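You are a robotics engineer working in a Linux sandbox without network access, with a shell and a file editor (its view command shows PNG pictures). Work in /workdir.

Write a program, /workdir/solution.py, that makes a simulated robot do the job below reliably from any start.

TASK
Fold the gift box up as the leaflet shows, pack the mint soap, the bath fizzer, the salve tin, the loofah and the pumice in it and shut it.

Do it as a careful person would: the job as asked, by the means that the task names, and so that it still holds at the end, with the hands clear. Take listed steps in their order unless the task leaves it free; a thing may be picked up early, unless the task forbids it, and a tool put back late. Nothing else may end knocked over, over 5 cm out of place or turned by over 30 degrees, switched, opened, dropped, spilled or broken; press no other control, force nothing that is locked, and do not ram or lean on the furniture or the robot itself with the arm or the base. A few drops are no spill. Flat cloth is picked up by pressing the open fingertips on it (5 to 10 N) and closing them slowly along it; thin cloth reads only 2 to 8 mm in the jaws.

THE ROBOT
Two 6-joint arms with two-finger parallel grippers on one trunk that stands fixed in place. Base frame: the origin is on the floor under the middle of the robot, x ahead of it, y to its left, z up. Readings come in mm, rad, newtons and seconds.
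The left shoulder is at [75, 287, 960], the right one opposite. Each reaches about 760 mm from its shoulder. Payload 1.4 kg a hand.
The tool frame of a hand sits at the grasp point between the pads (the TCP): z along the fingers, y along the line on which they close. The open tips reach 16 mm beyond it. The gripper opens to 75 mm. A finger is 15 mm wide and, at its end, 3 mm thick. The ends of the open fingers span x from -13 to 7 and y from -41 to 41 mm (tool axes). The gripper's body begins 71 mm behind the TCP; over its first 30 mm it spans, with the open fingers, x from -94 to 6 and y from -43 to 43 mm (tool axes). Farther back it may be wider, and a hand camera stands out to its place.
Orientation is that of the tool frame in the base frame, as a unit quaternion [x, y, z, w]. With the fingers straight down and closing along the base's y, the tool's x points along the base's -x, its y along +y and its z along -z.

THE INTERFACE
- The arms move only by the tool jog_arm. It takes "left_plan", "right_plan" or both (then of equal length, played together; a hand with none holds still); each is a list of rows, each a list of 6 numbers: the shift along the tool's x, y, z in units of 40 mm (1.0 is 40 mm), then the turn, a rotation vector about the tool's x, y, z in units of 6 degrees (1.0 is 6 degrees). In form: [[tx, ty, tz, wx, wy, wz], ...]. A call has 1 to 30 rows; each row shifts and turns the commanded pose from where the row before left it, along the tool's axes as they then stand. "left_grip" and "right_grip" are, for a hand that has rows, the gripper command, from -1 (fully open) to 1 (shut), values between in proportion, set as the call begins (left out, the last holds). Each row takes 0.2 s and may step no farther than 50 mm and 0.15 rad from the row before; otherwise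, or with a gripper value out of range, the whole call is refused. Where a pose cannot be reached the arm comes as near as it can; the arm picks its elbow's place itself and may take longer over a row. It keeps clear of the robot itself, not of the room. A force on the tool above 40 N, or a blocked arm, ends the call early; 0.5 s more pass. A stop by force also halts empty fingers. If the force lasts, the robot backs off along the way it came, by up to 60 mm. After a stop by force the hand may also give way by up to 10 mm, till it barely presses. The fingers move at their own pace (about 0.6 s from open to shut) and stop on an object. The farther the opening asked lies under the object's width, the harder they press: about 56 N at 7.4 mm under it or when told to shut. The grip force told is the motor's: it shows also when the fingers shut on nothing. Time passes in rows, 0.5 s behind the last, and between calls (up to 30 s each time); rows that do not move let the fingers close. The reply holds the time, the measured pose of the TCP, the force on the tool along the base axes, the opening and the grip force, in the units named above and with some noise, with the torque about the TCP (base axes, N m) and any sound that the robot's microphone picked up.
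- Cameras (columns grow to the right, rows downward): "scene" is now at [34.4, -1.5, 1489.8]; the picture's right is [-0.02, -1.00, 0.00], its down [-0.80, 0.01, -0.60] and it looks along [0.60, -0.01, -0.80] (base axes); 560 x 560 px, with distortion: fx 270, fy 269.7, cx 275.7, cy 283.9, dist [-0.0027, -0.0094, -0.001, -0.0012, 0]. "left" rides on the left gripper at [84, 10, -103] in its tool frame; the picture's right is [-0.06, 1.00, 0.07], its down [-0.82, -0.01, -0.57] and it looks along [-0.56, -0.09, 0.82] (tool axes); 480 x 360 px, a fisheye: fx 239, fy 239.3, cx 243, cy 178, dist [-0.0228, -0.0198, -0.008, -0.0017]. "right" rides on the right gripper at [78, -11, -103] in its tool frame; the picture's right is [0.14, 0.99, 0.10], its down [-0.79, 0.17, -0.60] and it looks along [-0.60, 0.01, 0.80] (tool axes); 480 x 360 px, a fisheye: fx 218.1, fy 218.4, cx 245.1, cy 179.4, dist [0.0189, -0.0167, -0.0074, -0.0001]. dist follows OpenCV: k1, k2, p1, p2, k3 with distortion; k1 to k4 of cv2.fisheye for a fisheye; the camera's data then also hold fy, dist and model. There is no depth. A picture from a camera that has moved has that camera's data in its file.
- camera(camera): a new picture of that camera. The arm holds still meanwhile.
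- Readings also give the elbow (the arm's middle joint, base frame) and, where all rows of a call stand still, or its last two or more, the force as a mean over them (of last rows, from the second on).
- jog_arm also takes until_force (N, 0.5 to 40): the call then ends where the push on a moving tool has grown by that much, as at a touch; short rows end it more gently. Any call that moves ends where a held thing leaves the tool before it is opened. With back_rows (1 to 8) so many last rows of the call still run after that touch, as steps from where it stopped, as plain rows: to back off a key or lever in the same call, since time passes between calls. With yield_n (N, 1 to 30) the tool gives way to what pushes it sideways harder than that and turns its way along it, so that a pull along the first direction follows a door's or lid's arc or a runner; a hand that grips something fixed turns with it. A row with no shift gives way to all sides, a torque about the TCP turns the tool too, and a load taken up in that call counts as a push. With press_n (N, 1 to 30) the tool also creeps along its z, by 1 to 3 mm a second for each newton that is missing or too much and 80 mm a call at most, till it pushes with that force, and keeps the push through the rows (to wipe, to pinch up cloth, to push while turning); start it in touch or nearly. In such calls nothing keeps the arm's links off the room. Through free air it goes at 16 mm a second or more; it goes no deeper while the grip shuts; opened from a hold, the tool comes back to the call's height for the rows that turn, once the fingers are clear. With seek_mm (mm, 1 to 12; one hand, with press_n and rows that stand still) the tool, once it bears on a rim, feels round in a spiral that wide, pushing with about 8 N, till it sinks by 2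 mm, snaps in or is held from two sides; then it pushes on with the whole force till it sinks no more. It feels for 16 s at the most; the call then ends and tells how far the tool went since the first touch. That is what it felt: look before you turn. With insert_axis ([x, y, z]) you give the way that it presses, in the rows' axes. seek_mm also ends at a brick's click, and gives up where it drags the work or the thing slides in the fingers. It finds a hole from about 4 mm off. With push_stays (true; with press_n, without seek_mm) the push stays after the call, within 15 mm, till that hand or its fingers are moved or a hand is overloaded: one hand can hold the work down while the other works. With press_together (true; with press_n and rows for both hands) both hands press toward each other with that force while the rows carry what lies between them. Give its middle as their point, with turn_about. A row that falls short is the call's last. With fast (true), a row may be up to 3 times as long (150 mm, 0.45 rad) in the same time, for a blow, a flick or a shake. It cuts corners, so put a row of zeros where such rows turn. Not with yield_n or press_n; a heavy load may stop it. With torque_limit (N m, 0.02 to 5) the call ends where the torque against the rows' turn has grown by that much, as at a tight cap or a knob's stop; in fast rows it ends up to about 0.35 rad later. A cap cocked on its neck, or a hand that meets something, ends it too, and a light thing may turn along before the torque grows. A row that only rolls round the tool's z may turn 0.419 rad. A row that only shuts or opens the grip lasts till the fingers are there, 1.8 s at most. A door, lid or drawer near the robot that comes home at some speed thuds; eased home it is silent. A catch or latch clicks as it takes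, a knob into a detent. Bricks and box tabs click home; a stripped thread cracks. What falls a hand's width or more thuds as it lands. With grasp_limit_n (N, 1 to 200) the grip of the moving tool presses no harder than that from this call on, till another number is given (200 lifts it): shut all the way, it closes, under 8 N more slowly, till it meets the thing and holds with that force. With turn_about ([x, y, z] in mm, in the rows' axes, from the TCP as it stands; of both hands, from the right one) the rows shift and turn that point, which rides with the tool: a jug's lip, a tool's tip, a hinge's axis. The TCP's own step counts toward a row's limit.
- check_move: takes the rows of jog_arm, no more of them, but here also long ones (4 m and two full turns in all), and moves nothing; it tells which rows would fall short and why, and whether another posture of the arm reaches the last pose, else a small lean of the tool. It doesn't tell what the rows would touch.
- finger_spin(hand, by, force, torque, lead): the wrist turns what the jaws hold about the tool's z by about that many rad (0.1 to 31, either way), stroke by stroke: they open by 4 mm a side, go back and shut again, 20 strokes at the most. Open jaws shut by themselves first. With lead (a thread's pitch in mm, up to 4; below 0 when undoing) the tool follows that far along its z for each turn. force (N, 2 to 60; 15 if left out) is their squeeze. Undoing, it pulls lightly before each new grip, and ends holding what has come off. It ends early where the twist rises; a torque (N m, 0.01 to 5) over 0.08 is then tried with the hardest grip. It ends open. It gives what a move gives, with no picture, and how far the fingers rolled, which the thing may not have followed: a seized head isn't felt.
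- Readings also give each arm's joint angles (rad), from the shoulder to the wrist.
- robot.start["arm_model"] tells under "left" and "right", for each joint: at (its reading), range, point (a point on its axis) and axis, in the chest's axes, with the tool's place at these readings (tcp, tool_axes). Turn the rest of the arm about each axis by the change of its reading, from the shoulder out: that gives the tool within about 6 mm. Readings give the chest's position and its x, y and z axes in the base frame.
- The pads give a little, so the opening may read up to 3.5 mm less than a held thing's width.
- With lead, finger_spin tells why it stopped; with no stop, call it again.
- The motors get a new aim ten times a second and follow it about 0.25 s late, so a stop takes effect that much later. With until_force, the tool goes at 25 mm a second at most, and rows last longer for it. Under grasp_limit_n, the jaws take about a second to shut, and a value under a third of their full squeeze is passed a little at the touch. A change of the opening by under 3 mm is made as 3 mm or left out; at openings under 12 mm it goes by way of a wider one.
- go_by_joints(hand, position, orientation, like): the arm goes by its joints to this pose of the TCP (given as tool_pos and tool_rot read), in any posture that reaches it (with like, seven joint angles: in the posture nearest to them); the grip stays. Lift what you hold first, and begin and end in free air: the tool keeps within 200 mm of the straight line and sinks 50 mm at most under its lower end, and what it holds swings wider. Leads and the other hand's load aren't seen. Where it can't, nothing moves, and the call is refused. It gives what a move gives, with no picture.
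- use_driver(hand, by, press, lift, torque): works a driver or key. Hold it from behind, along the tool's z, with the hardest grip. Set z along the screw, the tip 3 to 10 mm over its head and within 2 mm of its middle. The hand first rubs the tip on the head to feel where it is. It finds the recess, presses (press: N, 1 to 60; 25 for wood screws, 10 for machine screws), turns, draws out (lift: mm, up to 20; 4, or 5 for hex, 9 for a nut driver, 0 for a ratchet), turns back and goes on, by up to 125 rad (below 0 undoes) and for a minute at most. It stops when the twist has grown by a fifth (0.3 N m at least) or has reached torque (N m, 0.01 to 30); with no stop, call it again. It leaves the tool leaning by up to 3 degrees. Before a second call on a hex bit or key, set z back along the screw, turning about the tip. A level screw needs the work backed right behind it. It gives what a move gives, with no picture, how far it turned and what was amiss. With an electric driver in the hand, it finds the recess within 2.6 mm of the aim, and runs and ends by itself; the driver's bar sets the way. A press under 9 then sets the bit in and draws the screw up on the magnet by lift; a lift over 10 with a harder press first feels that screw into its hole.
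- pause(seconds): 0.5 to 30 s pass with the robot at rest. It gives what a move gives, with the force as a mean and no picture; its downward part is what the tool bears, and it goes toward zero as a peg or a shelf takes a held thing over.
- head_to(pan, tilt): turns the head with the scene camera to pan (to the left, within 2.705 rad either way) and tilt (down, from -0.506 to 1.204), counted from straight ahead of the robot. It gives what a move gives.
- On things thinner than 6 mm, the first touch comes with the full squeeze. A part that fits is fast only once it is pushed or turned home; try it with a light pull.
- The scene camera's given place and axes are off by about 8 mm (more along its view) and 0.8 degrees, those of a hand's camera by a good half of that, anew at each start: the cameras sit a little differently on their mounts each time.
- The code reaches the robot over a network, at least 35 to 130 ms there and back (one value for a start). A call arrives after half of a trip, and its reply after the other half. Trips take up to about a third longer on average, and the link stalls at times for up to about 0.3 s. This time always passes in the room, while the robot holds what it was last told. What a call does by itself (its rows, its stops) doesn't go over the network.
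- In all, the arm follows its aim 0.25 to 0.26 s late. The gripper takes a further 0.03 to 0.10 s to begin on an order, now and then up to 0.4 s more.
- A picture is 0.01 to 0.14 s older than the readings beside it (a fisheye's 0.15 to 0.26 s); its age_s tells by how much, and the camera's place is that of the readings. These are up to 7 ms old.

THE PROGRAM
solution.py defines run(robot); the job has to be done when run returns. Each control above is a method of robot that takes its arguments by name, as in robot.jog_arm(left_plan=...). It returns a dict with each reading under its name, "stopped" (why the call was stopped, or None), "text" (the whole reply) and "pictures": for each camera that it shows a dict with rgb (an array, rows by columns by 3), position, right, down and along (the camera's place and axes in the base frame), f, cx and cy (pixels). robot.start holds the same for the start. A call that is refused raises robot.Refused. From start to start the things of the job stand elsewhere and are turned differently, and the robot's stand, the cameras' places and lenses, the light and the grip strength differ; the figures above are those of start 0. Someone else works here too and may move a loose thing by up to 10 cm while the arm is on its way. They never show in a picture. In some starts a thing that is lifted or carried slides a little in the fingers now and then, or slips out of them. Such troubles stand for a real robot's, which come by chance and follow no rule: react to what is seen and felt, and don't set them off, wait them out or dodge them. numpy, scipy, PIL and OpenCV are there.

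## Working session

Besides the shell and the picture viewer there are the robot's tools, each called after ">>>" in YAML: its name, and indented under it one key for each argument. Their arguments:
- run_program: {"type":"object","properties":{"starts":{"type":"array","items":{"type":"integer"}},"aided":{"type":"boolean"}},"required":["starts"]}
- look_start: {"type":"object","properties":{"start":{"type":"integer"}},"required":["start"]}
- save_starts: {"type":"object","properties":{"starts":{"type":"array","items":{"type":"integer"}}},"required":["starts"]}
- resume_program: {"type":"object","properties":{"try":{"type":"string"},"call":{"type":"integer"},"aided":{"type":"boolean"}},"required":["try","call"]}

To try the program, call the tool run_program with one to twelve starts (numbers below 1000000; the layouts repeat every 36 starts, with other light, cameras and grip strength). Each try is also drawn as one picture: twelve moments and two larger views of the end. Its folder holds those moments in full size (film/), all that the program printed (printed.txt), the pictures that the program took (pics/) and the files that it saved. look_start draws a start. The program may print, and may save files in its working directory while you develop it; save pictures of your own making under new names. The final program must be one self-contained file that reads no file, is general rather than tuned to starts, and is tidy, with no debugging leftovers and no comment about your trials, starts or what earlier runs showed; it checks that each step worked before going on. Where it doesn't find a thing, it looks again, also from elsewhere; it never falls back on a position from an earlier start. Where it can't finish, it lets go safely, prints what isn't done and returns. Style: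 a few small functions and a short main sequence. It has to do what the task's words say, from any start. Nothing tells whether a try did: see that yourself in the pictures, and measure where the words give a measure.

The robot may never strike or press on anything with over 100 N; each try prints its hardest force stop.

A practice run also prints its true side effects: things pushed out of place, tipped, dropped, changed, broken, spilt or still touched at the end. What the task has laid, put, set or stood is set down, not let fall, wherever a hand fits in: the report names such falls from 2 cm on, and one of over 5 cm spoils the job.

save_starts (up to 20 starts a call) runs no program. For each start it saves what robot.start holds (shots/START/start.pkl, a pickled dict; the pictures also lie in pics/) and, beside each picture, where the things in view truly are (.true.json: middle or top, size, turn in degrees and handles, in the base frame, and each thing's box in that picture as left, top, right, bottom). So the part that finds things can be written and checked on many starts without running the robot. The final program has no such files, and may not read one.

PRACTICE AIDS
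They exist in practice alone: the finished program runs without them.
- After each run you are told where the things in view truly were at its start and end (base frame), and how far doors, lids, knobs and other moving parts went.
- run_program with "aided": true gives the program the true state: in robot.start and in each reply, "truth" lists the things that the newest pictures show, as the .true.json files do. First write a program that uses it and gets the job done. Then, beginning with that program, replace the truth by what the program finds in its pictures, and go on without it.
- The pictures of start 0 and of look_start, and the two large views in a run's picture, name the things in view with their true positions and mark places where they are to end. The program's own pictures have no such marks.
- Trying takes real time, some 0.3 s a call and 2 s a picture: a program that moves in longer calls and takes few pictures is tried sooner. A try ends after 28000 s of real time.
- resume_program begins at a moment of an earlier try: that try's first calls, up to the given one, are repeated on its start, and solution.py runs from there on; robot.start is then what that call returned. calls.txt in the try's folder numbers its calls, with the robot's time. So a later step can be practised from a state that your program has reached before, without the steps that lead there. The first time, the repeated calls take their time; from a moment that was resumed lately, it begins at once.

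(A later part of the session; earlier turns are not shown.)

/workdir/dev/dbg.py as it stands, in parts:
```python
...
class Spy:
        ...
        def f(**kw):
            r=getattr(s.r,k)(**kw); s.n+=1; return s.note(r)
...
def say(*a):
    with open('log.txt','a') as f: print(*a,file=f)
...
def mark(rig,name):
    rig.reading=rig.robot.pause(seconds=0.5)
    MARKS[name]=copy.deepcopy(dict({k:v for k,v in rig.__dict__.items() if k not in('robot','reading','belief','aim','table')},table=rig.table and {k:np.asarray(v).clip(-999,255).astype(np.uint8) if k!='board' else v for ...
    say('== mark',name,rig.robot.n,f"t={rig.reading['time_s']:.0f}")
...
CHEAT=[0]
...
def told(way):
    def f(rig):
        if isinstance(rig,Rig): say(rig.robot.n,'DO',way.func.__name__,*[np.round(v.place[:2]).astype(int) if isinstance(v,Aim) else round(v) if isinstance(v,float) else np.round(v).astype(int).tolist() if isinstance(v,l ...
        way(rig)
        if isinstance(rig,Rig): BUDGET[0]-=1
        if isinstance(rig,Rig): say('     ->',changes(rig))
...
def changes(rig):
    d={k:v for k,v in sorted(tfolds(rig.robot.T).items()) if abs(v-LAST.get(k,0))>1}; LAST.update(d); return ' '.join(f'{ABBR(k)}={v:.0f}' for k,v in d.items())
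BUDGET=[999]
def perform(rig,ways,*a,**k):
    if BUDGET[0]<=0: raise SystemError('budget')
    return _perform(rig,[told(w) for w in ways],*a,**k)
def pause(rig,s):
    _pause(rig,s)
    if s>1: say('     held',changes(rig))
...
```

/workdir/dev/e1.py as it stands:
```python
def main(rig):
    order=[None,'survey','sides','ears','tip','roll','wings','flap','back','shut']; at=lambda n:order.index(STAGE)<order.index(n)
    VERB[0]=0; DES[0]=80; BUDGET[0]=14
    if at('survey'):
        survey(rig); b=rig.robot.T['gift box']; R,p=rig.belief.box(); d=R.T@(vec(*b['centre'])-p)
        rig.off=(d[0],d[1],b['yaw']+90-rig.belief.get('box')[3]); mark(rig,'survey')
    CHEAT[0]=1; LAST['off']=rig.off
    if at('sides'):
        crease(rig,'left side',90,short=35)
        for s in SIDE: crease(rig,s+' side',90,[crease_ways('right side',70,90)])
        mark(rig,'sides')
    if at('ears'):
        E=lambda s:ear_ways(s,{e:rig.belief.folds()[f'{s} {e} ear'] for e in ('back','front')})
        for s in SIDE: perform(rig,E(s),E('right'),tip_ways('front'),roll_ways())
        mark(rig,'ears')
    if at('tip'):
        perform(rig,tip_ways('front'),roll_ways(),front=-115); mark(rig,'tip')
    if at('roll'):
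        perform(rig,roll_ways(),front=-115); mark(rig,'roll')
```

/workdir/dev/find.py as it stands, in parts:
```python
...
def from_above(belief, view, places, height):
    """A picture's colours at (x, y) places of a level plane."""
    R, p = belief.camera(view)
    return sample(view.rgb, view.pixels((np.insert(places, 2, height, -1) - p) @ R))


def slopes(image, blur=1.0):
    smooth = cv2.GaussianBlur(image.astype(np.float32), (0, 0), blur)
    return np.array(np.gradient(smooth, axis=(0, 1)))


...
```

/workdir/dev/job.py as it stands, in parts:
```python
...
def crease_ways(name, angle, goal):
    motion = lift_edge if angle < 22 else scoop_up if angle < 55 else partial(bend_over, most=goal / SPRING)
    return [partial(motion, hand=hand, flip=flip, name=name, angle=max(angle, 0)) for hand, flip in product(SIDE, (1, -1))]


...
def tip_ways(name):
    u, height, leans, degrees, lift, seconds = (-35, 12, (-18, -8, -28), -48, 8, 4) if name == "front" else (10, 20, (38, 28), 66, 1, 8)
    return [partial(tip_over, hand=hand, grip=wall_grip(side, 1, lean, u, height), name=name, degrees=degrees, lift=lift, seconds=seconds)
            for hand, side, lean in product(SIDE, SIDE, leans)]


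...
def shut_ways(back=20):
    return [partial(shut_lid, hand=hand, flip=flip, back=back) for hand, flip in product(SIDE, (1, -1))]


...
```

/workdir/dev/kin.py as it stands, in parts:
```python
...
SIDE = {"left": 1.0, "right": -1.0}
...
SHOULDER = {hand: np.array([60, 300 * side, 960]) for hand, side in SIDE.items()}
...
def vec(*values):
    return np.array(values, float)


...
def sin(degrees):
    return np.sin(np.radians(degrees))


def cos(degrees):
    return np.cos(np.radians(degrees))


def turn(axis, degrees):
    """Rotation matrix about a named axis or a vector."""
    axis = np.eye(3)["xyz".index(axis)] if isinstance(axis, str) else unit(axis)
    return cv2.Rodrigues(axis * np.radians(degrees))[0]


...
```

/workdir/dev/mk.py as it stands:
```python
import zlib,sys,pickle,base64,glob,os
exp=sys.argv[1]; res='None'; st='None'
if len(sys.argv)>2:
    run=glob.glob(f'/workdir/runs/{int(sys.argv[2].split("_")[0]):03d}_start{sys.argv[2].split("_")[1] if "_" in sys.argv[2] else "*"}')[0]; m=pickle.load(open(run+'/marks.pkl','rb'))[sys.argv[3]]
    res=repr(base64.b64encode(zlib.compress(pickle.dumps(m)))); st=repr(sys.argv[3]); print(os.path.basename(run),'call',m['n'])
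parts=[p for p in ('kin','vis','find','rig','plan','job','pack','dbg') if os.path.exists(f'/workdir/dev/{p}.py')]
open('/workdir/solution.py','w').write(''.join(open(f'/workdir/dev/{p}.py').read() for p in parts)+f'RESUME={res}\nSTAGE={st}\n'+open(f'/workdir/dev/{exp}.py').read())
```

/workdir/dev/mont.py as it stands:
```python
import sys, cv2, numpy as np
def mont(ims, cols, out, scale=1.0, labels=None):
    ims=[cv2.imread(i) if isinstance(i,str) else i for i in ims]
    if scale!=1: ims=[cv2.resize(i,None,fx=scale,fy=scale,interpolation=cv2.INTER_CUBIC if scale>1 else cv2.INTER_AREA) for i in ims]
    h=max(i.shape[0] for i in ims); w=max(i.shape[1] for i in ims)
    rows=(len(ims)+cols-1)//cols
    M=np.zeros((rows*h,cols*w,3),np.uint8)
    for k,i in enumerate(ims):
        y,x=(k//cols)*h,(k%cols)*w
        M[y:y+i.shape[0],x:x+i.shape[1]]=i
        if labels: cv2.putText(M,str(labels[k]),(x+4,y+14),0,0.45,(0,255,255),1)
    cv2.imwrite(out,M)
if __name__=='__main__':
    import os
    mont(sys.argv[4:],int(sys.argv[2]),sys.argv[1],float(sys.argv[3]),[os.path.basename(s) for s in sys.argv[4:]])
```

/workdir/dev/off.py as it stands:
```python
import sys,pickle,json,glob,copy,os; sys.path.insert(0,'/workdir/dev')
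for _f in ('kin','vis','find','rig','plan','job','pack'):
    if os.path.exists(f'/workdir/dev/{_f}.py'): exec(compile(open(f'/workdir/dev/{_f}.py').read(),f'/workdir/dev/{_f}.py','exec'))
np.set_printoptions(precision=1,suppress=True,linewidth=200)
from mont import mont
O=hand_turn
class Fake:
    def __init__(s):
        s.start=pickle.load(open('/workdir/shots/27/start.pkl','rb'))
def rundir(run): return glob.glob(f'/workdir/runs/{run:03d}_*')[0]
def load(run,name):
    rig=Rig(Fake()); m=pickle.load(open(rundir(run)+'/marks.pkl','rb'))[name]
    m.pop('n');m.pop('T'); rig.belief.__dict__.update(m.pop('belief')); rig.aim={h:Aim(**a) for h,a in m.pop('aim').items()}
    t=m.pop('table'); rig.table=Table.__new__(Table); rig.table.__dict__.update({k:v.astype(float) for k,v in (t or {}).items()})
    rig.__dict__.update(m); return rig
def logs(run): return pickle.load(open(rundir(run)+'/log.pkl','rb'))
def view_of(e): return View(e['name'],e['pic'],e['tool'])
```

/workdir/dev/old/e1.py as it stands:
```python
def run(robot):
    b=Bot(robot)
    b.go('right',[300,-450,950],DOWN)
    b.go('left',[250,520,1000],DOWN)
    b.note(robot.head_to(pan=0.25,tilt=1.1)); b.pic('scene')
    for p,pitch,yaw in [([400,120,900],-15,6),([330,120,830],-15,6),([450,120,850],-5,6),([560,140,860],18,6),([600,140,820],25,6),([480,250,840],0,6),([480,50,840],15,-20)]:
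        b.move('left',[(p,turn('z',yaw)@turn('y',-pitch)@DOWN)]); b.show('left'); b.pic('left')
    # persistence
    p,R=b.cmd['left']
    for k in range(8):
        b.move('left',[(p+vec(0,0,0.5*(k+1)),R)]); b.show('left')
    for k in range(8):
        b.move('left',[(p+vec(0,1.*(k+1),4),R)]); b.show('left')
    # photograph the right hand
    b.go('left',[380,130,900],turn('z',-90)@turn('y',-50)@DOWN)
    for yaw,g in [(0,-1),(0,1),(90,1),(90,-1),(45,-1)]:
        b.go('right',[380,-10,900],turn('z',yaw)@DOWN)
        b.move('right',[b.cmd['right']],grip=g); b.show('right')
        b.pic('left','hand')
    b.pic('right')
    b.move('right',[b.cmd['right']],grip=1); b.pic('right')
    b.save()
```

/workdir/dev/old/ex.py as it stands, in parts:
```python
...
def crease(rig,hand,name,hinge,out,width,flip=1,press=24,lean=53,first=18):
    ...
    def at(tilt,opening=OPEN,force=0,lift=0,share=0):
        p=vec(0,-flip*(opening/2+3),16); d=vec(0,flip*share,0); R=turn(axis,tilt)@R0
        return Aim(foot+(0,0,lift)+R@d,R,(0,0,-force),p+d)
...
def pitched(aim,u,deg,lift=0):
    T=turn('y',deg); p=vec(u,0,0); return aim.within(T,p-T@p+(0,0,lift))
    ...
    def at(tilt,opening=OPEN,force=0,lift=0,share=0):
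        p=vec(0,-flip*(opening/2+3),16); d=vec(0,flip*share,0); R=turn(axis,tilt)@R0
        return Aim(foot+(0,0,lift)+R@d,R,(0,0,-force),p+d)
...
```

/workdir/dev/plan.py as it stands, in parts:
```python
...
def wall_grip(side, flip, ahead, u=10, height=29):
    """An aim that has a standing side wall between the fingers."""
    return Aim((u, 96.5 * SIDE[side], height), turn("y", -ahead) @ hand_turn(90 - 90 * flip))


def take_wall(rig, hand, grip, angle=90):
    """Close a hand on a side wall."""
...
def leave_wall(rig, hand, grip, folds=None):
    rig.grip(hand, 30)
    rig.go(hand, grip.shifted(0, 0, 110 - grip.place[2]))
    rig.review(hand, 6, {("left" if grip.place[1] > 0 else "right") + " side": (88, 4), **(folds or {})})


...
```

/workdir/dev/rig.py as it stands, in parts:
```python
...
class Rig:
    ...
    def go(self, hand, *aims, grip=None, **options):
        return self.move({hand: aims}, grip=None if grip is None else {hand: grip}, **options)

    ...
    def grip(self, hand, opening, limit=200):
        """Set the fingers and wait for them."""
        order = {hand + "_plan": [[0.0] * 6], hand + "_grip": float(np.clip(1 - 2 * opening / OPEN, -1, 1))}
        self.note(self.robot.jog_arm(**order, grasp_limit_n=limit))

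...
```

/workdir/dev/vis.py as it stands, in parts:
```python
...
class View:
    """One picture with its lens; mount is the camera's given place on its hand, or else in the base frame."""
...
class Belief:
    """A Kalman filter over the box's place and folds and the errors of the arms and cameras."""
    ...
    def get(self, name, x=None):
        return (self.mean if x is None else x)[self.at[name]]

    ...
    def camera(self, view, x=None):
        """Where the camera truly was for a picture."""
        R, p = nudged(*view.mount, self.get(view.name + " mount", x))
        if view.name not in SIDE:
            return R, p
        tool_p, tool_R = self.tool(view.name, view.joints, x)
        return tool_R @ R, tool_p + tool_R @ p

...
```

```bash
cd /workdir; cat >> dev/e1.py <<'E'
    BUDGET[0]=14
    if at('wings'):
        for s in SIDE: crease(rig,s+' wing',90,[crease_ways('right wing',70,90)],20)
        mark(rig,'wings')
    if at('flap'):
        crease(rig,'flap',72,[tip_ways('back')],20); mark(rig,'flap')
    if at('back'):
        perform(rig,tip_ways('back'),shut_ways(),front=20); mark(rig,'back')
E
python3 - <<'E'
s=open('/workdir/dev/dbg.py').read()
s=s.replace("if isinstance(v,list) else v for","if isinstance(v,list) else [round(a) for a in v.values()] if isinstance(v,dict) else v for")
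open('/workdir/dev/dbg.py','w').write(s)
E
python3 dev/mk.py e1 81_27 roll; sed -n '113,$p' dev/old/ex.py
```

```text
081_start27 call 296
class Treat:
    def __init__(s,place,yaw,length,width): s.place,s.yaw,s.length,s.width=vec(*place),yaw,length,width
    def room(s,points):
        d=(points-s.place)@turn('z',s.yaw)
        return np.hypot(np.maximum(abs(d[...,0])-(s.length-s.width)/2,0),d[...,1])-s.width/2
def finger_points(aim,opening):
    z=np.arange(16,-60,-5.); t=np.interp(-z,(-16,8,28,48),(3,5.5,14,23))
    pts=np.concatenate([np.c_[x+0*z,s*(opening/2+t),z] for x in (6,z-21) for s in (1,-1)])
    return (pts-aim.point)@aim.R.T+aim.place
def clearance(points,others,top):
    low=points[points[:,2]<top]
    return min([o.room(low).min() for o in others]+[20])
def plan_transfer(rig,t,others,packed,spot):
    B=rig.belief.box(); best=(-1e9,); rnd=t.length-t.width<6
    for hand in SIDE:
        for lean in (0,12,24,35):
            picks=[]
            for yaw in (range(0,360,20) if rnd else (t.yaw,t.yaw+180)):
                a=Aim(t.place+(0,0,13),O(yaw,lean),point=(0,0,6))
                picks.append((min(slack(hand,a.place-a.R@a.point,a.R)-8,slack(hand,a.place-a.R@a.point+(0,0,65),a.R)-8,6)+min(clearance(finger_points(a,t.width+22),others,t.place[2]+26),4),a))
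            ps,pick=max(picks,key=lambda p:p[0])
            for yaw in range(0,360,10):
                goal=spot(yaw); a=Aim(goal.place+(0,0,13),O(yaw,lean),point=(0,0,6)); b=a.within(*B)
                pts=finger_points(a,t.width+8); low=pts[pts[:,2]<54]
                c=min(clearance(pts,packed,28),(70-abs(low[:,0]-1.5)).min(),(95-abs(low[:,1])).min(),8)
                sc=ps+min(slack(hand,b.place-b.R@b.point,b.R)-8,slack(hand,b.place-b.R@b.point+(0,0,65),b.R)-8,6)+c-lean*.05-2*(hand=='left')
                if sc>best[0]: best=(sc,hand,pick,a,goal,lean,c,ps)
    return best
def pack(rig):
    T=rig.robot.T; items={}
    for n in ('pumice','mint soap','loofah','salve tin','bath fizzer'):
        t=T[n]; sz=t.get('size',[52,52,23]); items[n]=Treat((*t['centre'][:2],rig.belief.get('box')[2]+9),t.get('yaw',0),sz[0],sz[1])
    packed=[]
    for n,(su,sv) in zip(list(items),((1,1),(1,-1),(-1,1),(-1,-1),(0,0))):
        t=items.pop(n)
        def spot(yaw):
            e=abs(turn('z',yaw)[:2,0])*(t.length-t.width)/2+t.width/2
            if su: return Treat((7+su*(57-e[0]),sv*(76-e[1]),CARD),yaw,t.length,t.width)
            g=np.array([(u,v,CARD) for u in range(-26,40,3) for v in range(-30,31,3)],float)
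            return Treat(g[np.argmax(np.min([p.room(g) for p in packed],0))],yaw,t.length,t.width)
        sc,hand,pick,put,goal,lean,c,ps=plan_transfer(rig,t,list(items.values()),packed,spot)
        say(n,hand,'score',round(sc,1),'lean',lean,'clear',round(c,1),'pick',round(ps,1),'goal',goal.place,goal.yaw,'room',min([p.room(goal.place) for p in packed]+[99])-t.width/2)
        up=lambda a,h:a.within(np.eye(3),vec(0,0,h)); VERB[0]=0
        rig.park('left' if hand=='right' else 'right'); rig.travel(hand,up(pick,65),BASE,grip=t.width+22); rig.go(hand,up(pick,28),frame=BASE); rig.settle(hand); rig.go(hand,pick,frame=BASE); rig.grip(hand,0,10); sh(rig,hand)
        rig.go(hand,up(pick,58),frame=BASE); rig.travel(hand,up(put,64)); rig.go(hand,up(put,28)); rig.settle(hand); rig.go(hand,put,speed=80); sh(rig,hand)
        rig.grip(hand,t.width+8); rig.go(hand,up(put,75)); rig.picture(hand); packed.append(goal); B=rig.belief.box(); VERB[0]=1
        say('   ->',tbox(rig),[(k[:4],np.round(B[0].T@(vec(*v['centre'])-B[1])),v.get('tilt')) for k,v in rig.robot.cur.items() if k in('pumice','mint soap','loofah','salve tin','bath fizzer') and k not in items])
```

>>> resume_program:
  try: "081_start27"
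  call: 296
  aided: true

```text
start 27: the program ran to its end; ended at 730 s after 228 calls; force stops 0; side effects: none; picture: runs/082_start27/film.png
truly, at the start (base frame, mm): gift box middle [368.0, 120.0, 733.0], turned -84.0 degrees; mint soap middle [384.0, -274.0, 752.0], turned 57.0 degrees; gift box inside top [370.0, 121.0, 735.0], turned -84.0 degrees; bath fizzer middle [412.0, -210.0, 752.0], turned -143.0 degrees; salve tin middle [305.0, -267.0, 752.0], turned -82.0 degrees; loofah middle [333.0, -169.0, 753.0]; pumice middle [378.0, -97.0, 753.0], turned 0.0 degrees; gift box front wall middle [267.0, 110.0, 733.0], turned to -0.0 degrees (shut 90.0, open 0.0); gift box wall top middle [240.0, 107.0, 733.0], turned to -0.0 degrees (shut 90.0, open 0.0); gift box inner wall middle [212.0, 104.0, 733.0], turned to -0.0 degrees (shut 90.0, open 0.0); treats board middle [362.0, -198.0, 736.0], turned 159.0 degrees; gift box right front ear middle [279.0, -11.0, 733.0], turned to -0.0 degrees (shut 90.0, open 0.0); gift box right side middle [381.0, 0.0, 733.0], turned to 0.0 degrees (shut 90.0, open 0.0); gift box left front ear middle [253.0, 230.0, 733.0], turned to -0.0 degrees (shut 90.0, open 0.0); gift box left side middle [355.0, 241.0, 733.0], turned to 0.0 degrees (shut 90.0, open 0.0); gift box back wall middle [469.0, 131.0, 733.0], turned to -0.0 degrees (shut 90.0, open 0.0)
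truly, at the end (base frame, mm): gift box middle [279.0, 225.0, 733.0], turned -22.0 degrees; mint soap middle [384.0, -274.0, 752.0], turned 57.0 degrees; gift box inside top [280.0, 226.0, 735.0], turned -22.0 degrees; bath fizzer middle [412.0, -210.0, 752.0], turned -143.0 degrees; salve tin middle [305.0, -267.0, 752.0], turned -81.0 degrees; loofah middle [333.0, -169.0, 753.0]; pumice middle [378.0, -97.0, 753.0], turned 0.0 degrees; gift box right side middle [369.0, 189.0, 758.0], turned to 90.4 degrees (shut 90.0, open 0.0); gift box wall top middle [252.0, 156.0, 783.0], turned to 80.5 degrees (shut 90.0, open 0.0); gift box right back ear middle [372.0, 270.0, 758.0], turned to 83.8 degrees (shut 90.0, open 0.0); gift box inner wall middle [254.0, 160.0, 759.0], turned to 98.6 degrees (shut 90.0, open 0.0); gift box front wall middle [251.0, 153.0, 758.0], turned to 89.5 degrees (shut 90.0, open 0.0); gift box back wall middle [317.0, 319.0, 737.0], turned to 8.4 degrees (shut 90.0, open 0.0); gift box left back ear middle [243.0, 321.0, 758.0], turned to 83.4 degrees (shut 90.0, open 0.0); gift box left side middle [190.0, 260.0, 758.0], turned to 89.6 degrees (shut 90.0, open 0.0); gift box right lid wing middle [437.0, 372.0, 773.0], turned to 89.6 degrees (shut 90.0, open 0.0)
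truly, parts that move: gift box front wall turns from 90 (shut) to 0 (open) degrees: -0 at the start, -0 to 90.6 on the way, 89.5 at the end; gift box wall top turns from 90 (shut) to 0 (open) degrees: -0 at the start, -0 to 98.2 on the way, 80.5 at the end; gift box inner wall turns from 90 (shut) to 0 (open) degrees: -0 at the start, -0 to 110.7 on the way, 98.6 at the end; gift box right front ear turns from 90 (shut) to 0 (open) degrees: -0 at the start, -14.7 to 144.3 on the way, 89.6 at the end; gift box right side turns from 90 (shut) to 0 (open) degrees: 0 at the start, 0 to 91.3 on the way, 90.4 at the end; gift box left front ear turns from 90 (shut) to 0 (open) degrees: -0 at the start, -14.1 to 146.8 on the way, 89.6 at the end; gift box left side turns from 90 (shut) to 0 (open) degrees: 0 at the start, 0 to 90.5 on the way, 89.6 at the end; gift box back wall turns from 90 (shut) to 0 (open) degrees: -0 at the start, -1.5 to 26.4 on the way, 8.4 at the end
```

```bash
cd /workdir; dev/L
```

```text
296 carry left left [353.5 140.4 39.7] -> [252. 248. -10.]
310 DO lift_edge left 1 left wing 0 @ [258 248 -10]
 -> front=90 inner=99 lbe=84 lfe=90 ls=90 lw=11 rbe=85 rfe=90 rs=90 top=80
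324 DO lift_edge left 1 left wing 11 @ [259 249 -10]
 -> lw=25
337 DO scoop_up left 1 left wing 25 @ [258 248 -10]
 held lw=119
 -> lw=65
353 DO bend_over 153 left 1 left wing 65 @ [258 251 -11]
 held lw=152
 -> lw=91
367 DO lift_edge left -1 right wing 0 @ [257 249 -11]
 -> rw=5
380 DO lift_edge left -1 right wing 5 @ [257 248 -11]
 -> rw=16
393 DO lift_edge left -1 right wing 16 @ [257 247 -11]
 -> rw=28
406 DO scoop_up left -1 right wing 28 @ [257 247 -11]
 held rw=117
 -> rw=65
422 DO bend_over 153 left -1 right wing 65 @ [259 250 -10]
 held rw=152
 -> rw=90
== mark wings 437 t=602
437 DO lift_edge left -1 flap 0 @ [261 253 -10]
 -> flap=15
451 DO lift_edge left -1 flap 15 @ [262 253 -10]
 -> flap=30
464 carry left right [261.2 253.3 -10.3] -> [264. 229. 70.]
477 DO scoop_up left 1 flap 30 @ [263 220 70]
 held flap=119 rbe=78
 -> flap=66
494 DO bend_over 122 left 1 flap 66 @ [261 217 70]
 held flap=121
 -> flap=72
== mark flap 509 t=702
509 DO tip_over left [10 -96] back 66 1 8 @ [263 211 70]
 held back=26 rbe=82 rs=89
 -> back=8 rbe=84 rs=90
== mark back 524 t=730
```

```bash
cd /workdir; grep -h "pitched" dev/old/e1[3-8].py | head -5; sed -n 58,62p dev/old/ex.py; cat > dev/e2.py <<'E'
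def main(rig):
    DES[0]=80; CHEAT[0]=1; LAST['off']=rig.off; changes(rig)
    for side,u,limit in (('right',10,45),('right',-35,45)):
        VERB[0]=0; grip=wall_grip(side,1,38,u,20); take_wall(rig,'left',grip); rig.grip('left',0,limit); VERB[0]=1
        for d in (20,45,66): rig.go('left',pitched(grip,76.5,d,1))
        rig.pause(8); VERB[0]=0; rig.go('left',pitched(grip,76.5,33,1),grip); leave_wall(rig,'left',grip); say(changes(rig))
E
python3 dev/mk.py e2 82_27 flap
```

```text
        rig.go(h,pitched(G(),76.5,35,1),pitched(G(),76.5,66,1)); wait(rig,8,h)
        rig.go(h,pitched(G(),76.5,30,1),G()); rig.grip(h,30); rig.go(h,G(100)); sync(rig,h); sh(rig,h)
def wall(s,u,a,lift=0,F=(0,0,0),r=11,ahead=8):
    T=turn('x',s*(a-90)); return Aim(vec(u,s*96.5,1.5+lift)+T@vec(0,0,r),T@O(0,ahead),F)
def vise(rig,hand,u,a=80):
    s=SIDE[hand]
    rig.go(hand,wall(s,u,a,r=90),wall(s,u,a),grip=36); rig.grip(hand,0)
082_start27 call 509
```

>>> resume_program:
  try: "082_start27"
  call: 509
  aided: true

```text
start 27: the program ran to its end; ended at 757 s after 34 calls; force stops 0; side effects: none; picture: runs/083_start27/film.png
truly, at the start (base frame, mm): gift box middle [368.0, 120.0, 733.0], turned -84.0 degrees; mint soap middle [384.0, -274.0, 752.0], turned 57.0 degrees; gift box inside top [370.0, 121.0, 735.0], turned -84.0 degrees; bath fizzer middle [412.0, -210.0, 752.0], turned -143.0 degrees; salve tin middle [305.0, -267.0, 752.0], turned -82.0 degrees; loofah middle [333.0, -169.0, 753.0]; pumice middle [378.0, -97.0, 753.0], turned 0.0 degrees; gift box front wall middle [267.0, 110.0, 733.0], turned to -0.0 degrees (shut 90.0, open 0.0); gift box wall top middle [240.0, 107.0, 733.0], turned to -0.0 degrees (shut 90.0, open 0.0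); gift box inner wall middle [212.0, 104.0, 733.0], turned to -0.0 degrees (shut 90.0, open 0.0); treats board middle [362.0, -198.0, 736.0], turned 159.0 degrees; gift box right front ear middle [279.0, -11.0, 733.0], turned to -0.0 degrees (shut 90.0, open 0.0); gift box right side middle [381.0, 0.0, 733.0], turned to 0.0 degrees (shut 90.0, open 0.0); gift box left front ear middle [253.0, 230.0, 733.0], turned to -0.0 degrees (shut 90.0, open 0.0); gift box left side middle [355.0, 241.0, 733.0], turned to 0.0 degrees (shut 90.0, open 0.0); gift box back wall middle [469.0, 131.0, 733.0], turned to -0.0 degrees (shut 90.0, open 0.0)
truly, at the end (base frame, mm): gift box middle [282.0, 228.0, 733.0], turned -23.0 degrees; mint soap middle [384.0, -274.0, 752.0], turned 57.0 degrees; gift box inside top [283.0, 229.0, 735.0], turned -23.0 degrees; bath fizzer middle [412.0, -210.0, 752.0], turned -143.0 degrees; salve tin middle [305.0, -267.0, 752.0], turned -81.0 degrees; loofah middle [333.0, -169.0, 753.0]; pumice middle [378.0, -97.0, 753.0], turned 0.0 degrees; gift box right side middle [371.0, 190.0, 758.0], turned to 90.3 degrees (shut 90.0, open 0.0); gift box wall top middle [254.0, 160.0, 783.0], turned to 80.5 degrees (shut 90.0, open 0.0); gift box inner wall middle [255.0, 163.0, 759.0], turned to 98.6 degrees (shut 90.0, open 0.0); gift box front wall middle [252.0, 157.0, 758.0], turned to 89.5 degrees (shut 90.0, open 0.0); gift box right back ear middle [375.0, 270.0, 758.0], turned to 85.1 degrees (shut 90.0, open 0.0); gift box back wall middle [321.0, 318.0, 745.0], turned to 27.8 degrees (shut 90.0, open 0.0); gift box left side middle [193.0, 265.0, 758.0], turned to 89.3 degrees (shut 90.0, open 0.0); gift box right lid wing middle [435.0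, 352.0, 811.0], turned to 89.6 degrees (shut 90.0, open 0.0); gift box left back ear middle [248.0, 325.0, 758.0], turned to 83.4 degrees (shut 90.0, open 0.0)
truly, parts that move: gift box front wall turns from 90 (shut) to 0 (open) degrees: -0 at the start, -0 to 89.5 on the way, 89.5 at the end; gift box wall top turns from 90 (shut) to 0 (open) degrees: -0 at the start, -0 to 80.5 on the way, 80.5 at the end; gift box inner wall turns from 90 (shut) to 0 (open) degrees: -0 at the start, -0 to 98.6 on the way, 98.6 at the end; gift box right front ear turns from 90 (shut) to 0 (open) degrees: -0 at the start, -0 to -0 on the way, -0 at the end; gift box right side turns from 90 (shut) to 0 (open) degrees: 0 at the start, 0 to 91.3 on the way, 90.3 at the end; gift box left front ear turns from 90 (shut) to 0 (open) degrees: -0 at the start, -0 to -0 on the way, -0 at the end; gift box left side turns from 90 (shut) to 0 (open) degrees: 0 at the start, 0 to 90.3 on the way, 89.3 at the end; gift box back wall turns from 90 (shut) to 0 (open) degrees: -0 at the start, -0.8 to 64.1 on the way, 27.8 at the end
```

```bash
cd /workdir; dev/L
```

```text
518 l [21 -96 43] [23 -97 38] F [-5 -1 -5] w2 L [19 0] | [12 -8 13] 2.3 tilt6 back=5.5 rs=88
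519 l [44 -97 62] [46 -96 63] F [-1 2 1] w2 L [-6 0] | [36 -5 42] 0.3 tilt20 back=10 lid=8.2
520 l [68 -97 70] [69 -95 82] F [-2 2 4] w2 L [-27 1] | [54 -4 65] 0.3 tilt41 back=24 lid=18 rbe=79
 held back=26 lid=15 rbe=81
back=8 lid=2 rbe=83 rs=90
535 l [-21 -97 58] [-19 -99 59] F [-1 -4 -1] w2 L [19 -1] | [7 -9 25] -0.7 tilt19 back=19 ls=90
536 l [12 -97 94] [17 -98 98] F [-1 1 3] w2 L [-5 -1] | [28 -7 56] -0.7 tilt43 back=39 lbe=85 lid=3.9 rbe=86
537 l [49 -96 111] [54 -98 115] F [-2 2 3] w2 L [-26 0] | [50 -8 69] -0.7 tilt64 back=64 lbe=88 rbe=88
 held 
back=28 lbe=83 rbe=85
```

```bash
cd /workdir; python3 - <<'E'
s=open('dev/job.py').read()
s=s.replace('''    u, height, leans, degrees, lift, seconds = (-35, 12, (-18, -8, -28), -48, 8, 4) if name == "front" else (10, 20, (38, 28), 66, 1, 8)''','''    height, leans, degrees, lift, seconds = (12, (-18, -8, -28), -48, 8, 4) if name == "front" else (20, (28, 38, 18), 58, 1, 8)''').replace("wall_grip(side, 1, lean, u, height)","wall_grip(side, 1, lean, -35, height)")
open('dev/job.py','w').write(s)
E
cat >> dev/off.py <<'E'
ITEMS=('pumice','mint soap','loofah','salve tin','bath fizzer')
def shot(s,cam='scene'):
    st=pickle.load(open(f'/workdir/shots/{s}/start.pkl','rb'))
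    tr=json.load(open(glob.glob(f'/workdir/shots/{s}/pics/*{cam}*.true.json')[0])); tr=tr if isinstance(tr,list) else tr.get('things',tr)
    return st,{t['name']:t for t in tr}
E
cat > /tmp/t.py <<'E'
exec(open('/workdir/dev/off.py').read())
o=[]
for s in range(36):
    st,T=shot(s); T={**shot(s,'right')[1],**T}; r=[]
    for n in ITEMS:
        if n in T:
            c=vec(*T[n]['centre']); d=np.linalg.norm((c-SHOULDER['right'])[:2])
            if d>510 or c[0]<270: r.append(f"{n[:2]}({c[0]:.0f},{c[1]:.0f}){d:.0f}"+(f"y{(T[n]['yaw']-np.degrees(np.arctan2(c[1]+300,c[0]-60))+90)%180-90:.0f}" if n[0] in 'pm' else ''))
    if r: print(s,*r)
print(T['pumice'],T['loofah'],T['treats board'])
print({n:[s for s in range(36) if shot(s)[1].get(n,{}).get('tilt')] for n in ITEMS})
E
python3 /tmp/t.py
```

```text
0 mi(589,-46)587y13 lo(595,-113)567
2 pu(221,-177)203y42
5 mi(224,-80)274y-24 lo(221,-18)325
6 mi(546,33)589y-57 lo(597,-48)593 ba(612,45)651
7 sa(456,83)551 ba(480,27)532
9 pu(594,-14)606y83 ba(577,-120)547
11 mi(641,-226)586y-24 sa(626,-303)566 ba(567,-205)516
12 pu(444,55)523y-75 sa(526,-19)544
13 pu(498,41)555y34 mi(570,-103)547y56 sa(559,-29)568
14 ba(267,-259)211
16 mi(560,-179)514y51
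17 pu(236,-174)216y56 ba(246,-113)264
21 pu(648,-41)643y-72 mi(564,-181)518y-35 lo(567,-76)554 sa(635,-131)599
23 mi(252,-66)303y1
24 pu(522,63)588y31 lo(459,35)521
29 mi(569,-162)527y66
31 pu(232,-231)185y49Traceback (most recent call last):
  File "/tmp/t.py", line 10, in <module>
    print(T['pumice'],T['loofah'],T['treats board'])
                                  ~^^^^^^^^^^^^^^^^
KeyError: 'treats board'
```

```bash
cd /workdir; cat >> dev/find.py <<'E'


TREAT_HEIGHT, BOARD_HEIGHT = 22.0, 9.0
TREAT_SHAPES = [(0, size, size) for size in (41, 44, 47, 51, 55)]
TREAT_SHAPES += [(heading, *size) for heading in range(0, 180, 10) for size in ((53, 35), (58, 38), (63, 42))]


class Treat:
    """A round or oblong thing; place is the middle of its underside."""

    def __init__(self, place, heading, length, width, score=1.0):
        self.place, self.heading, self.length, self.width, self.score = vec(*place), heading, length, width, score

    def room(self, points):
        """How far points lie beside it."""
        d = (points - self.place) @ turn("z", self.heading)
        return np.hypot(np.maximum(abs(d[..., 0]) - (self.length - self.width) / 2, 0), d[..., 1]) - self.width / 2


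def edge_field(image, faint):
    """The directions of an image's edges as complex numbers of doubled angle, so that light and dark do not matter."""
    down, across = slopes(image, 0.8)
    slope = np.atleast_3d(down + 1j * across)
    return (slope ** 2).sum(-1) / ((abs(slope) ** 2).sum(-1) + faint ** 2)


def treat_rim(heading, length, width, slant, cell):
    """The edge field of a treat's outline as it shows from a slanting view."""
    angles, squareness = np.arange(0, 360, 10), 1 if length == width else 0.72
    ring = np.c_[cos(angles), sin(angles)]
    ring = (np.sign(ring) * abs(ring) ** squareness * (length / 2, width / 2)) @ turn("z", heading)[:2, :2].T
    half = int(44 / cell)
    points = 4 * (np.r_[ring + slant, ring - slant][:, ::-1] / cell + half) + 1.5
    mask = cv2.fillConvexPoly(np.zeros((8 * half + 4,) * 2, np.float32), cv2.convexHull(np.round(points).astype(np.int32)), 1)
    rim = edge_field(cv2.resize(mask, None, fx=0.25, fy=0.25, interpolation=cv2.INTER_AREA), 1)
    return rim / abs(rim).sum()


def spot_treats(belief, view, middle, reach, cell=1.5):
    """The treats that a picture shows within reach of a point of the level they lie on, the clearest first."""
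    steps = np.arange(-reach - 40, reach + 40, cell)
    grid = np.stack(np.meshgrid(steps, steps, indexing="ij"), -1) + middle[:2]
    edges = edge_field(np.log(from_above(belief, view, grid, middle[2] + TREAT_HEIGHT / 2) + 30), 0.012 * cell)
    ray = middle - belief.camera(view)[1]
    scores = []
    for shape in TREAT_SHAPES:
        rim = treat_rim(*shape, 0.35 * TREAT_HEIGHT * ray[:2] / ray[2], cell)
        scores.append(cv2.filter2D(edges.real, -1, rim.real) + cv2.filter2D(edges.imag, -1, rim.imag))
    best, shapes, treats = np.max(scores, 0), np.argmax(scores, 0), []
    best[abs(grid - middle[:2]).max(-1) > reach] = 0
    while best.max() > 0.3:
        at = np.unravel_index(best.argmax(), best.shape)
        treats.append(Treat((*grid[at], middle[2]), *TREAT_SHAPES[shapes[at]], best[at]))
        best[np.linalg.norm(grid - grid[at], axis=-1) < 36] = 0
    return treats
E
cat >> dev/off.py <<'E'
def draw_treats(B,v,mid,reach,found,cell=1.5):
    steps=np.arange(-reach-20,reach+20,cell); grid=np.stack(np.meshgrid(steps,steps,indexing='ij'),-1)+mid[:2]
    im=from_above(B,v,grid,mid[2]+11)[...,::-1].astype(np.uint8).copy()
    for t in found:
        c=((t.place[:2]-grid[0,0])/cell)[::-1].astype(int)
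        cv2.ellipse(im,(int(c[0]),int(c[1])),(int(t.length/2/cell),int(t.width/2/cell)),90-t.heading,0,360,(0,0,255) if t.score>.5 else (255,0,0),1)
        cv2.putText(im,f'{t.score*100:.0f}',(int(c[0])-8,int(c[1])+4),0,0.4,(0,0,0),1)
    return im
E
cat > /tmp/t.py <<'E'
exec(open('/workdir/dev/off.py').read())
import time
ims=[];lab=[]
for s in range(36):
    st,T=shot(s); v=View('scene',st['pictures']['scene']); B=Belief()
    P={n:vec(*T[n]['centre']) for n in ITEMS if n in T}; mid=np.mean(list(P.values()),0)-(0,0,11)
    t=time.time(); F=spot_treats(B,v,mid,160,2); t=time.time()-t
    d=np.array([[(f.place-p)[:2] for f in F] for p in P.values()]); j=np.linalg.norm(d,axis=2).argmin(1); off=np.median(d[np.arange(len(P)),j],0)
    e=np.linalg.norm(d-off,axis=2); j=e.argmin(1)
    print(s,' '.join(f"{n[:2]}{F[k].score*100:.0f}"+(f"!e{e[i,k]:.0f}" if e[i,k]>4 else '') for i,(n,k) in enumerate(zip(P,j))),'| false',[round(f.score*100) for k,f in enumerate(F) if k not in j][:2])
    if s in (0,1,6,14,18,21,28,30,32,34): ims.append(draw_treats(B,v,mid,160,F)); lab.append(s)
print(t); mont(ims,5,'/tmp/a.png',1,lab)
E
python3 /tmp/t.py
```

```text
0 pu70 mi66 lo93!e8 sa71 ba88!e8 | false [61, 55]
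1 pu85 mi79 lo90 sa91 ba83 | false [59, 54]
2 pu76 mi80!e6 lo91 sa91 ba89 | false [56, 52]
3 pu36!e11 mi93 lo80 sa79!e7 ba85!e4 | false [64, 57]
4 pu74 mi82 lo81 sa79 ba89 | false [57, 50]
5 pu77 mi82 lo87 sa82 ba72 | false [60, 58]
6 pu45!e10 mi90 lo61!e10 sa90 ba74 | false [69, 62]
7 pu75 mi90 lo91 sa88!e4 ba92 | false [45, 44]
8 pu82 mi76 lo62 sa88 ba94!e4 | false [69, 56]
9 pu67!e4 mi87!e7 lo81 sa76!e4 ba72 | false [49, 47]
10 pu75!e6 mi89 lo92 sa91!e4 ba75 | false [61, 52]
11 pu43!e18 mi74 lo44!e17 sa41!e22 ba86!e7 | false [61, 57]
12 pu65 mi54!e11 lo88 sa71!e9 ba86 | false [65, 64]
13 pu76!e11 mi86 lo90 sa89 ba81 | false [55, 50]
14 pu67!e7 mi80 lo93 sa87 ba90!e4 | false [55, 50]
15 pu75!e8 mi89 lo85 sa59!e11 ba86 | false [47, 46]
16 pu75 mi81 lo76 sa83 ba92 | false [52, 51]
17 pu78!e6 mi41 lo95 sa91!e5 ba83 | false [64, 63]
18 pu75 mi81!e4 lo84!e9 sa76 ba88!e7 | false [52, 48]
19 pu75 mi68 lo82!e7 sa81!e5 ba79 | false [59, 51]
20 pu90 mi81!e7 lo87 sa88 ba84 | false [56, 49]
21 pu72 mi35!e11 lo82 sa55 ba70 | false [56, 54]
22 pu75 mi94!e4 lo89 sa83 ba90 | false [66, 57]
23 pu70!e5 mi89 lo88 sa83 ba69 | false [64, 55]
24 pu70!e6 mi75 lo83!e7 sa77 ba76 | false [57, 41]
25 pu72!e5 mi91 lo90 sa75!e5 ba78 | false [55, 54]
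26 pu92 mi86 lo90 sa84 ba71 | false [55, 53]
27 pu85!e5 mi78!e5 lo89 sa81 ba71 | false [58, 55]
28 pu72 mi84!e4 lo89 sa79 ba79!e8 | false [61, 60]
29 pu80 mi68!e7 lo84 sa82 ba73 | false [47, 46]
30 pu87 mi86!e4 lo87 sa80 ba88 | false [58, 54]
31 pu76 mi78 lo76 sa94 ba86!e5 | false [52, 42]
32 pu58!e18 mi67 lo88!e8 sa72 ba72 | false [58, 58]
33 pu67 mi91 lo90!e5 sa80 ba93 | false [48, 47]
34 pu76!e5 mi74 lo85 sa75!e6 ba79 | false [60, 53]
35 pu89 mi79 lo81 sa82!e5 ba81 | false [42, 36]
0.2286057472229004
```

View /tmp/a.png

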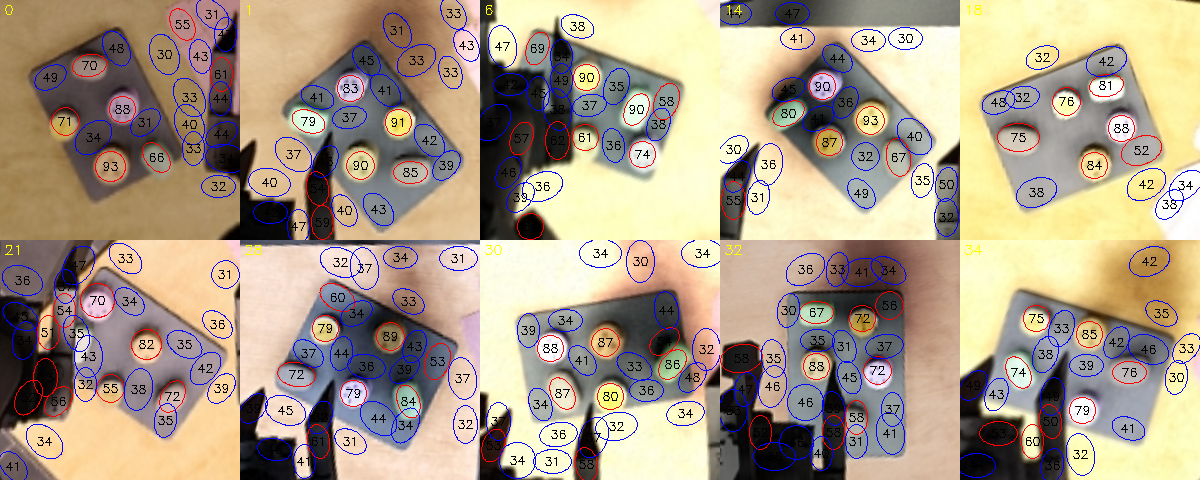

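```bash
cd /workdir; python3 - <<'E'
s=open('dev/find.py').read()
a=s.index("def treat_rim"); s=s[:a]+'''def treat_outline(heading, length, width):
    angles, squareness = np.arange(0, 360, 10), 1 if length == width else 0.72
    ring = np.c_[cos(angles), sin(angles)]
    return (np.sign(ring) * abs(ring) ** squareness * (length / 2, width / 2)) @ turn("z", heading)[:2, :2].T


def rim_field(points, cell):
    """The edge field of the hull of points."""
    half = int(48 / cell)
    corners = np.round(4 * (points[:, ::-1] / cell + half) + 1.5).astype(np.int32)
    mask = cv2.fillConvexPoly(np.zeros((8 * half + 4,) * 2, np.float32), cv2.convexHull(corners), 1)
    rim = edge_field(cv2.resize(mask, None, fx=0.25, fy=0.25, interpolation=cv2.INTER_AREA), 1)
    return rim / abs(rim).sum()


def stands_out(belief, view, treat):
    """The share of a treat's surroundings that differs from it in colour."""
    ring = treat_outline(treat.heading, treat.length, treat.width)
    inside, outside = np.log(30 + from_above(belief, view, treat.place[:2] + vec(0.6 * ring, 1.3 * ring), treat.place[2] + TREAT_HEIGHT))
    return np.mean(abs(outside - np.median(inside, 0)).max(1) > 0.1)


def spot_treats(belief, view, middle, reach, cell=1.5):
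    """The treats that a picture shows within reach of a point of the level they lie on, the clearest first."""
    steps = np.arange(-reach - 44, reach + 44, cell)
    grid = np.stack(np.meshgrid(steps, steps, indexing="ij"), -1) + middle[:2]
    edges = edge_field(np.log(from_above(belief, view, grid, middle[2] + TREAT_HEIGHT / 2) + 30), 0.012 * cell)
    ray = middle - belief.camera(view)[1]
    slant, scores = -0.4 * TREAT_HEIGHT * ray[:2] / ray[2], []
    for shape in TREAT_SHAPES:
        ring = treat_outline(*shape)
        rim = (rim_field(ring + slant, cell) + rim_field(np.r_[ring + slant, ring - slant], cell)) / 2
        scores.append(cv2.filter2D(edges.real, -1, rim.real) + cv2.filter2D(edges.imag, -1, rim.imag))
    best, shapes, treats = np.max(scores, 0), np.argmax(scores, 0), []
    best[abs(grid - middle[:2]).max(-1) > reach] = 0
    while best.max() > 0.35:
        at = np.unravel_index(best.argmax(), best.shape)
        treats.append(Treat((*grid[at], middle[2]), *TREAT_SHAPES[shapes[at]]))
        treats[-1].score = best[at] * stands_out(belief, view, treats[-1])
        best[np.linalg.norm(grid - grid[at], axis=-1) < 36] = 0
    return sorted(treats, key=lambda treat: -treat.score)
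'''
open('dev/find.py','w').write(s)
E
cat > /tmp/t.py <<'E'
exec(open('/workdir/dev/off.py').read())
for cam,cell in (('scene',2),('right',1.5)):
  S=[];FA=[];E=[];SH=[]
  for s in range(36):
    st,T=shot(s,cam); v=View('scene',st['pictures'][cam]); B=Belief()
    P={n:vec(*T[n]['centre']) for n in ITEMS if n in T}
    if len(P)<3: continue
    mid=np.mean(list(P.values()),0)-(0,0,11)
    F=spot_treats(B,v,mid,160,cell)
    F=[f for f in F if from_above(B,v,f.place[None,None,:2],f.place[2]+22).max()>45]
    if not F: continue
    d=np.array([[(f.place-p)[:2] for f in F] for p in P.values()]); j=np.linalg.norm(d,axis=2).argmin(1); off=np.median(d[np.arange(len(P)),j],0)
    e=np.linalg.norm(d-off,axis=2); j=e.argmin(1)
    S+=[F[k].score for k in j]; E+=list(e.min(1)); FA+=[max([f.score for k,f in enumerate(F) if k not in j]+[0])]
    SH+=[(F[k].length>F[k].width)==(n[0] in 'pm') for n,k in zip(P,j)]
  print(cam,len(S),'true',100*np.percentile(S,[2,5,10,25,50]),'false',100*np.sort(FA)[-6:],'err',np.percentile(E,[50,75,90,95]),np.mean(SH))
E
python3 /tmp/t.py
```

```text
scene 180 true [38.1 44.7 69.6 77.9 83.1] false [56.7 59.5 61.7 62.9 64.3 65.6] err [2.  3.2 5.  6.5] 0.9722222222222222
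right 180 true [26.1 35.6 45.  72.2 84.7] false [75.7 79.9 80.9 83.7 85.6 90.3] err [ 4.7  9.5 24.4 35.5] 0.8777777777777778
```

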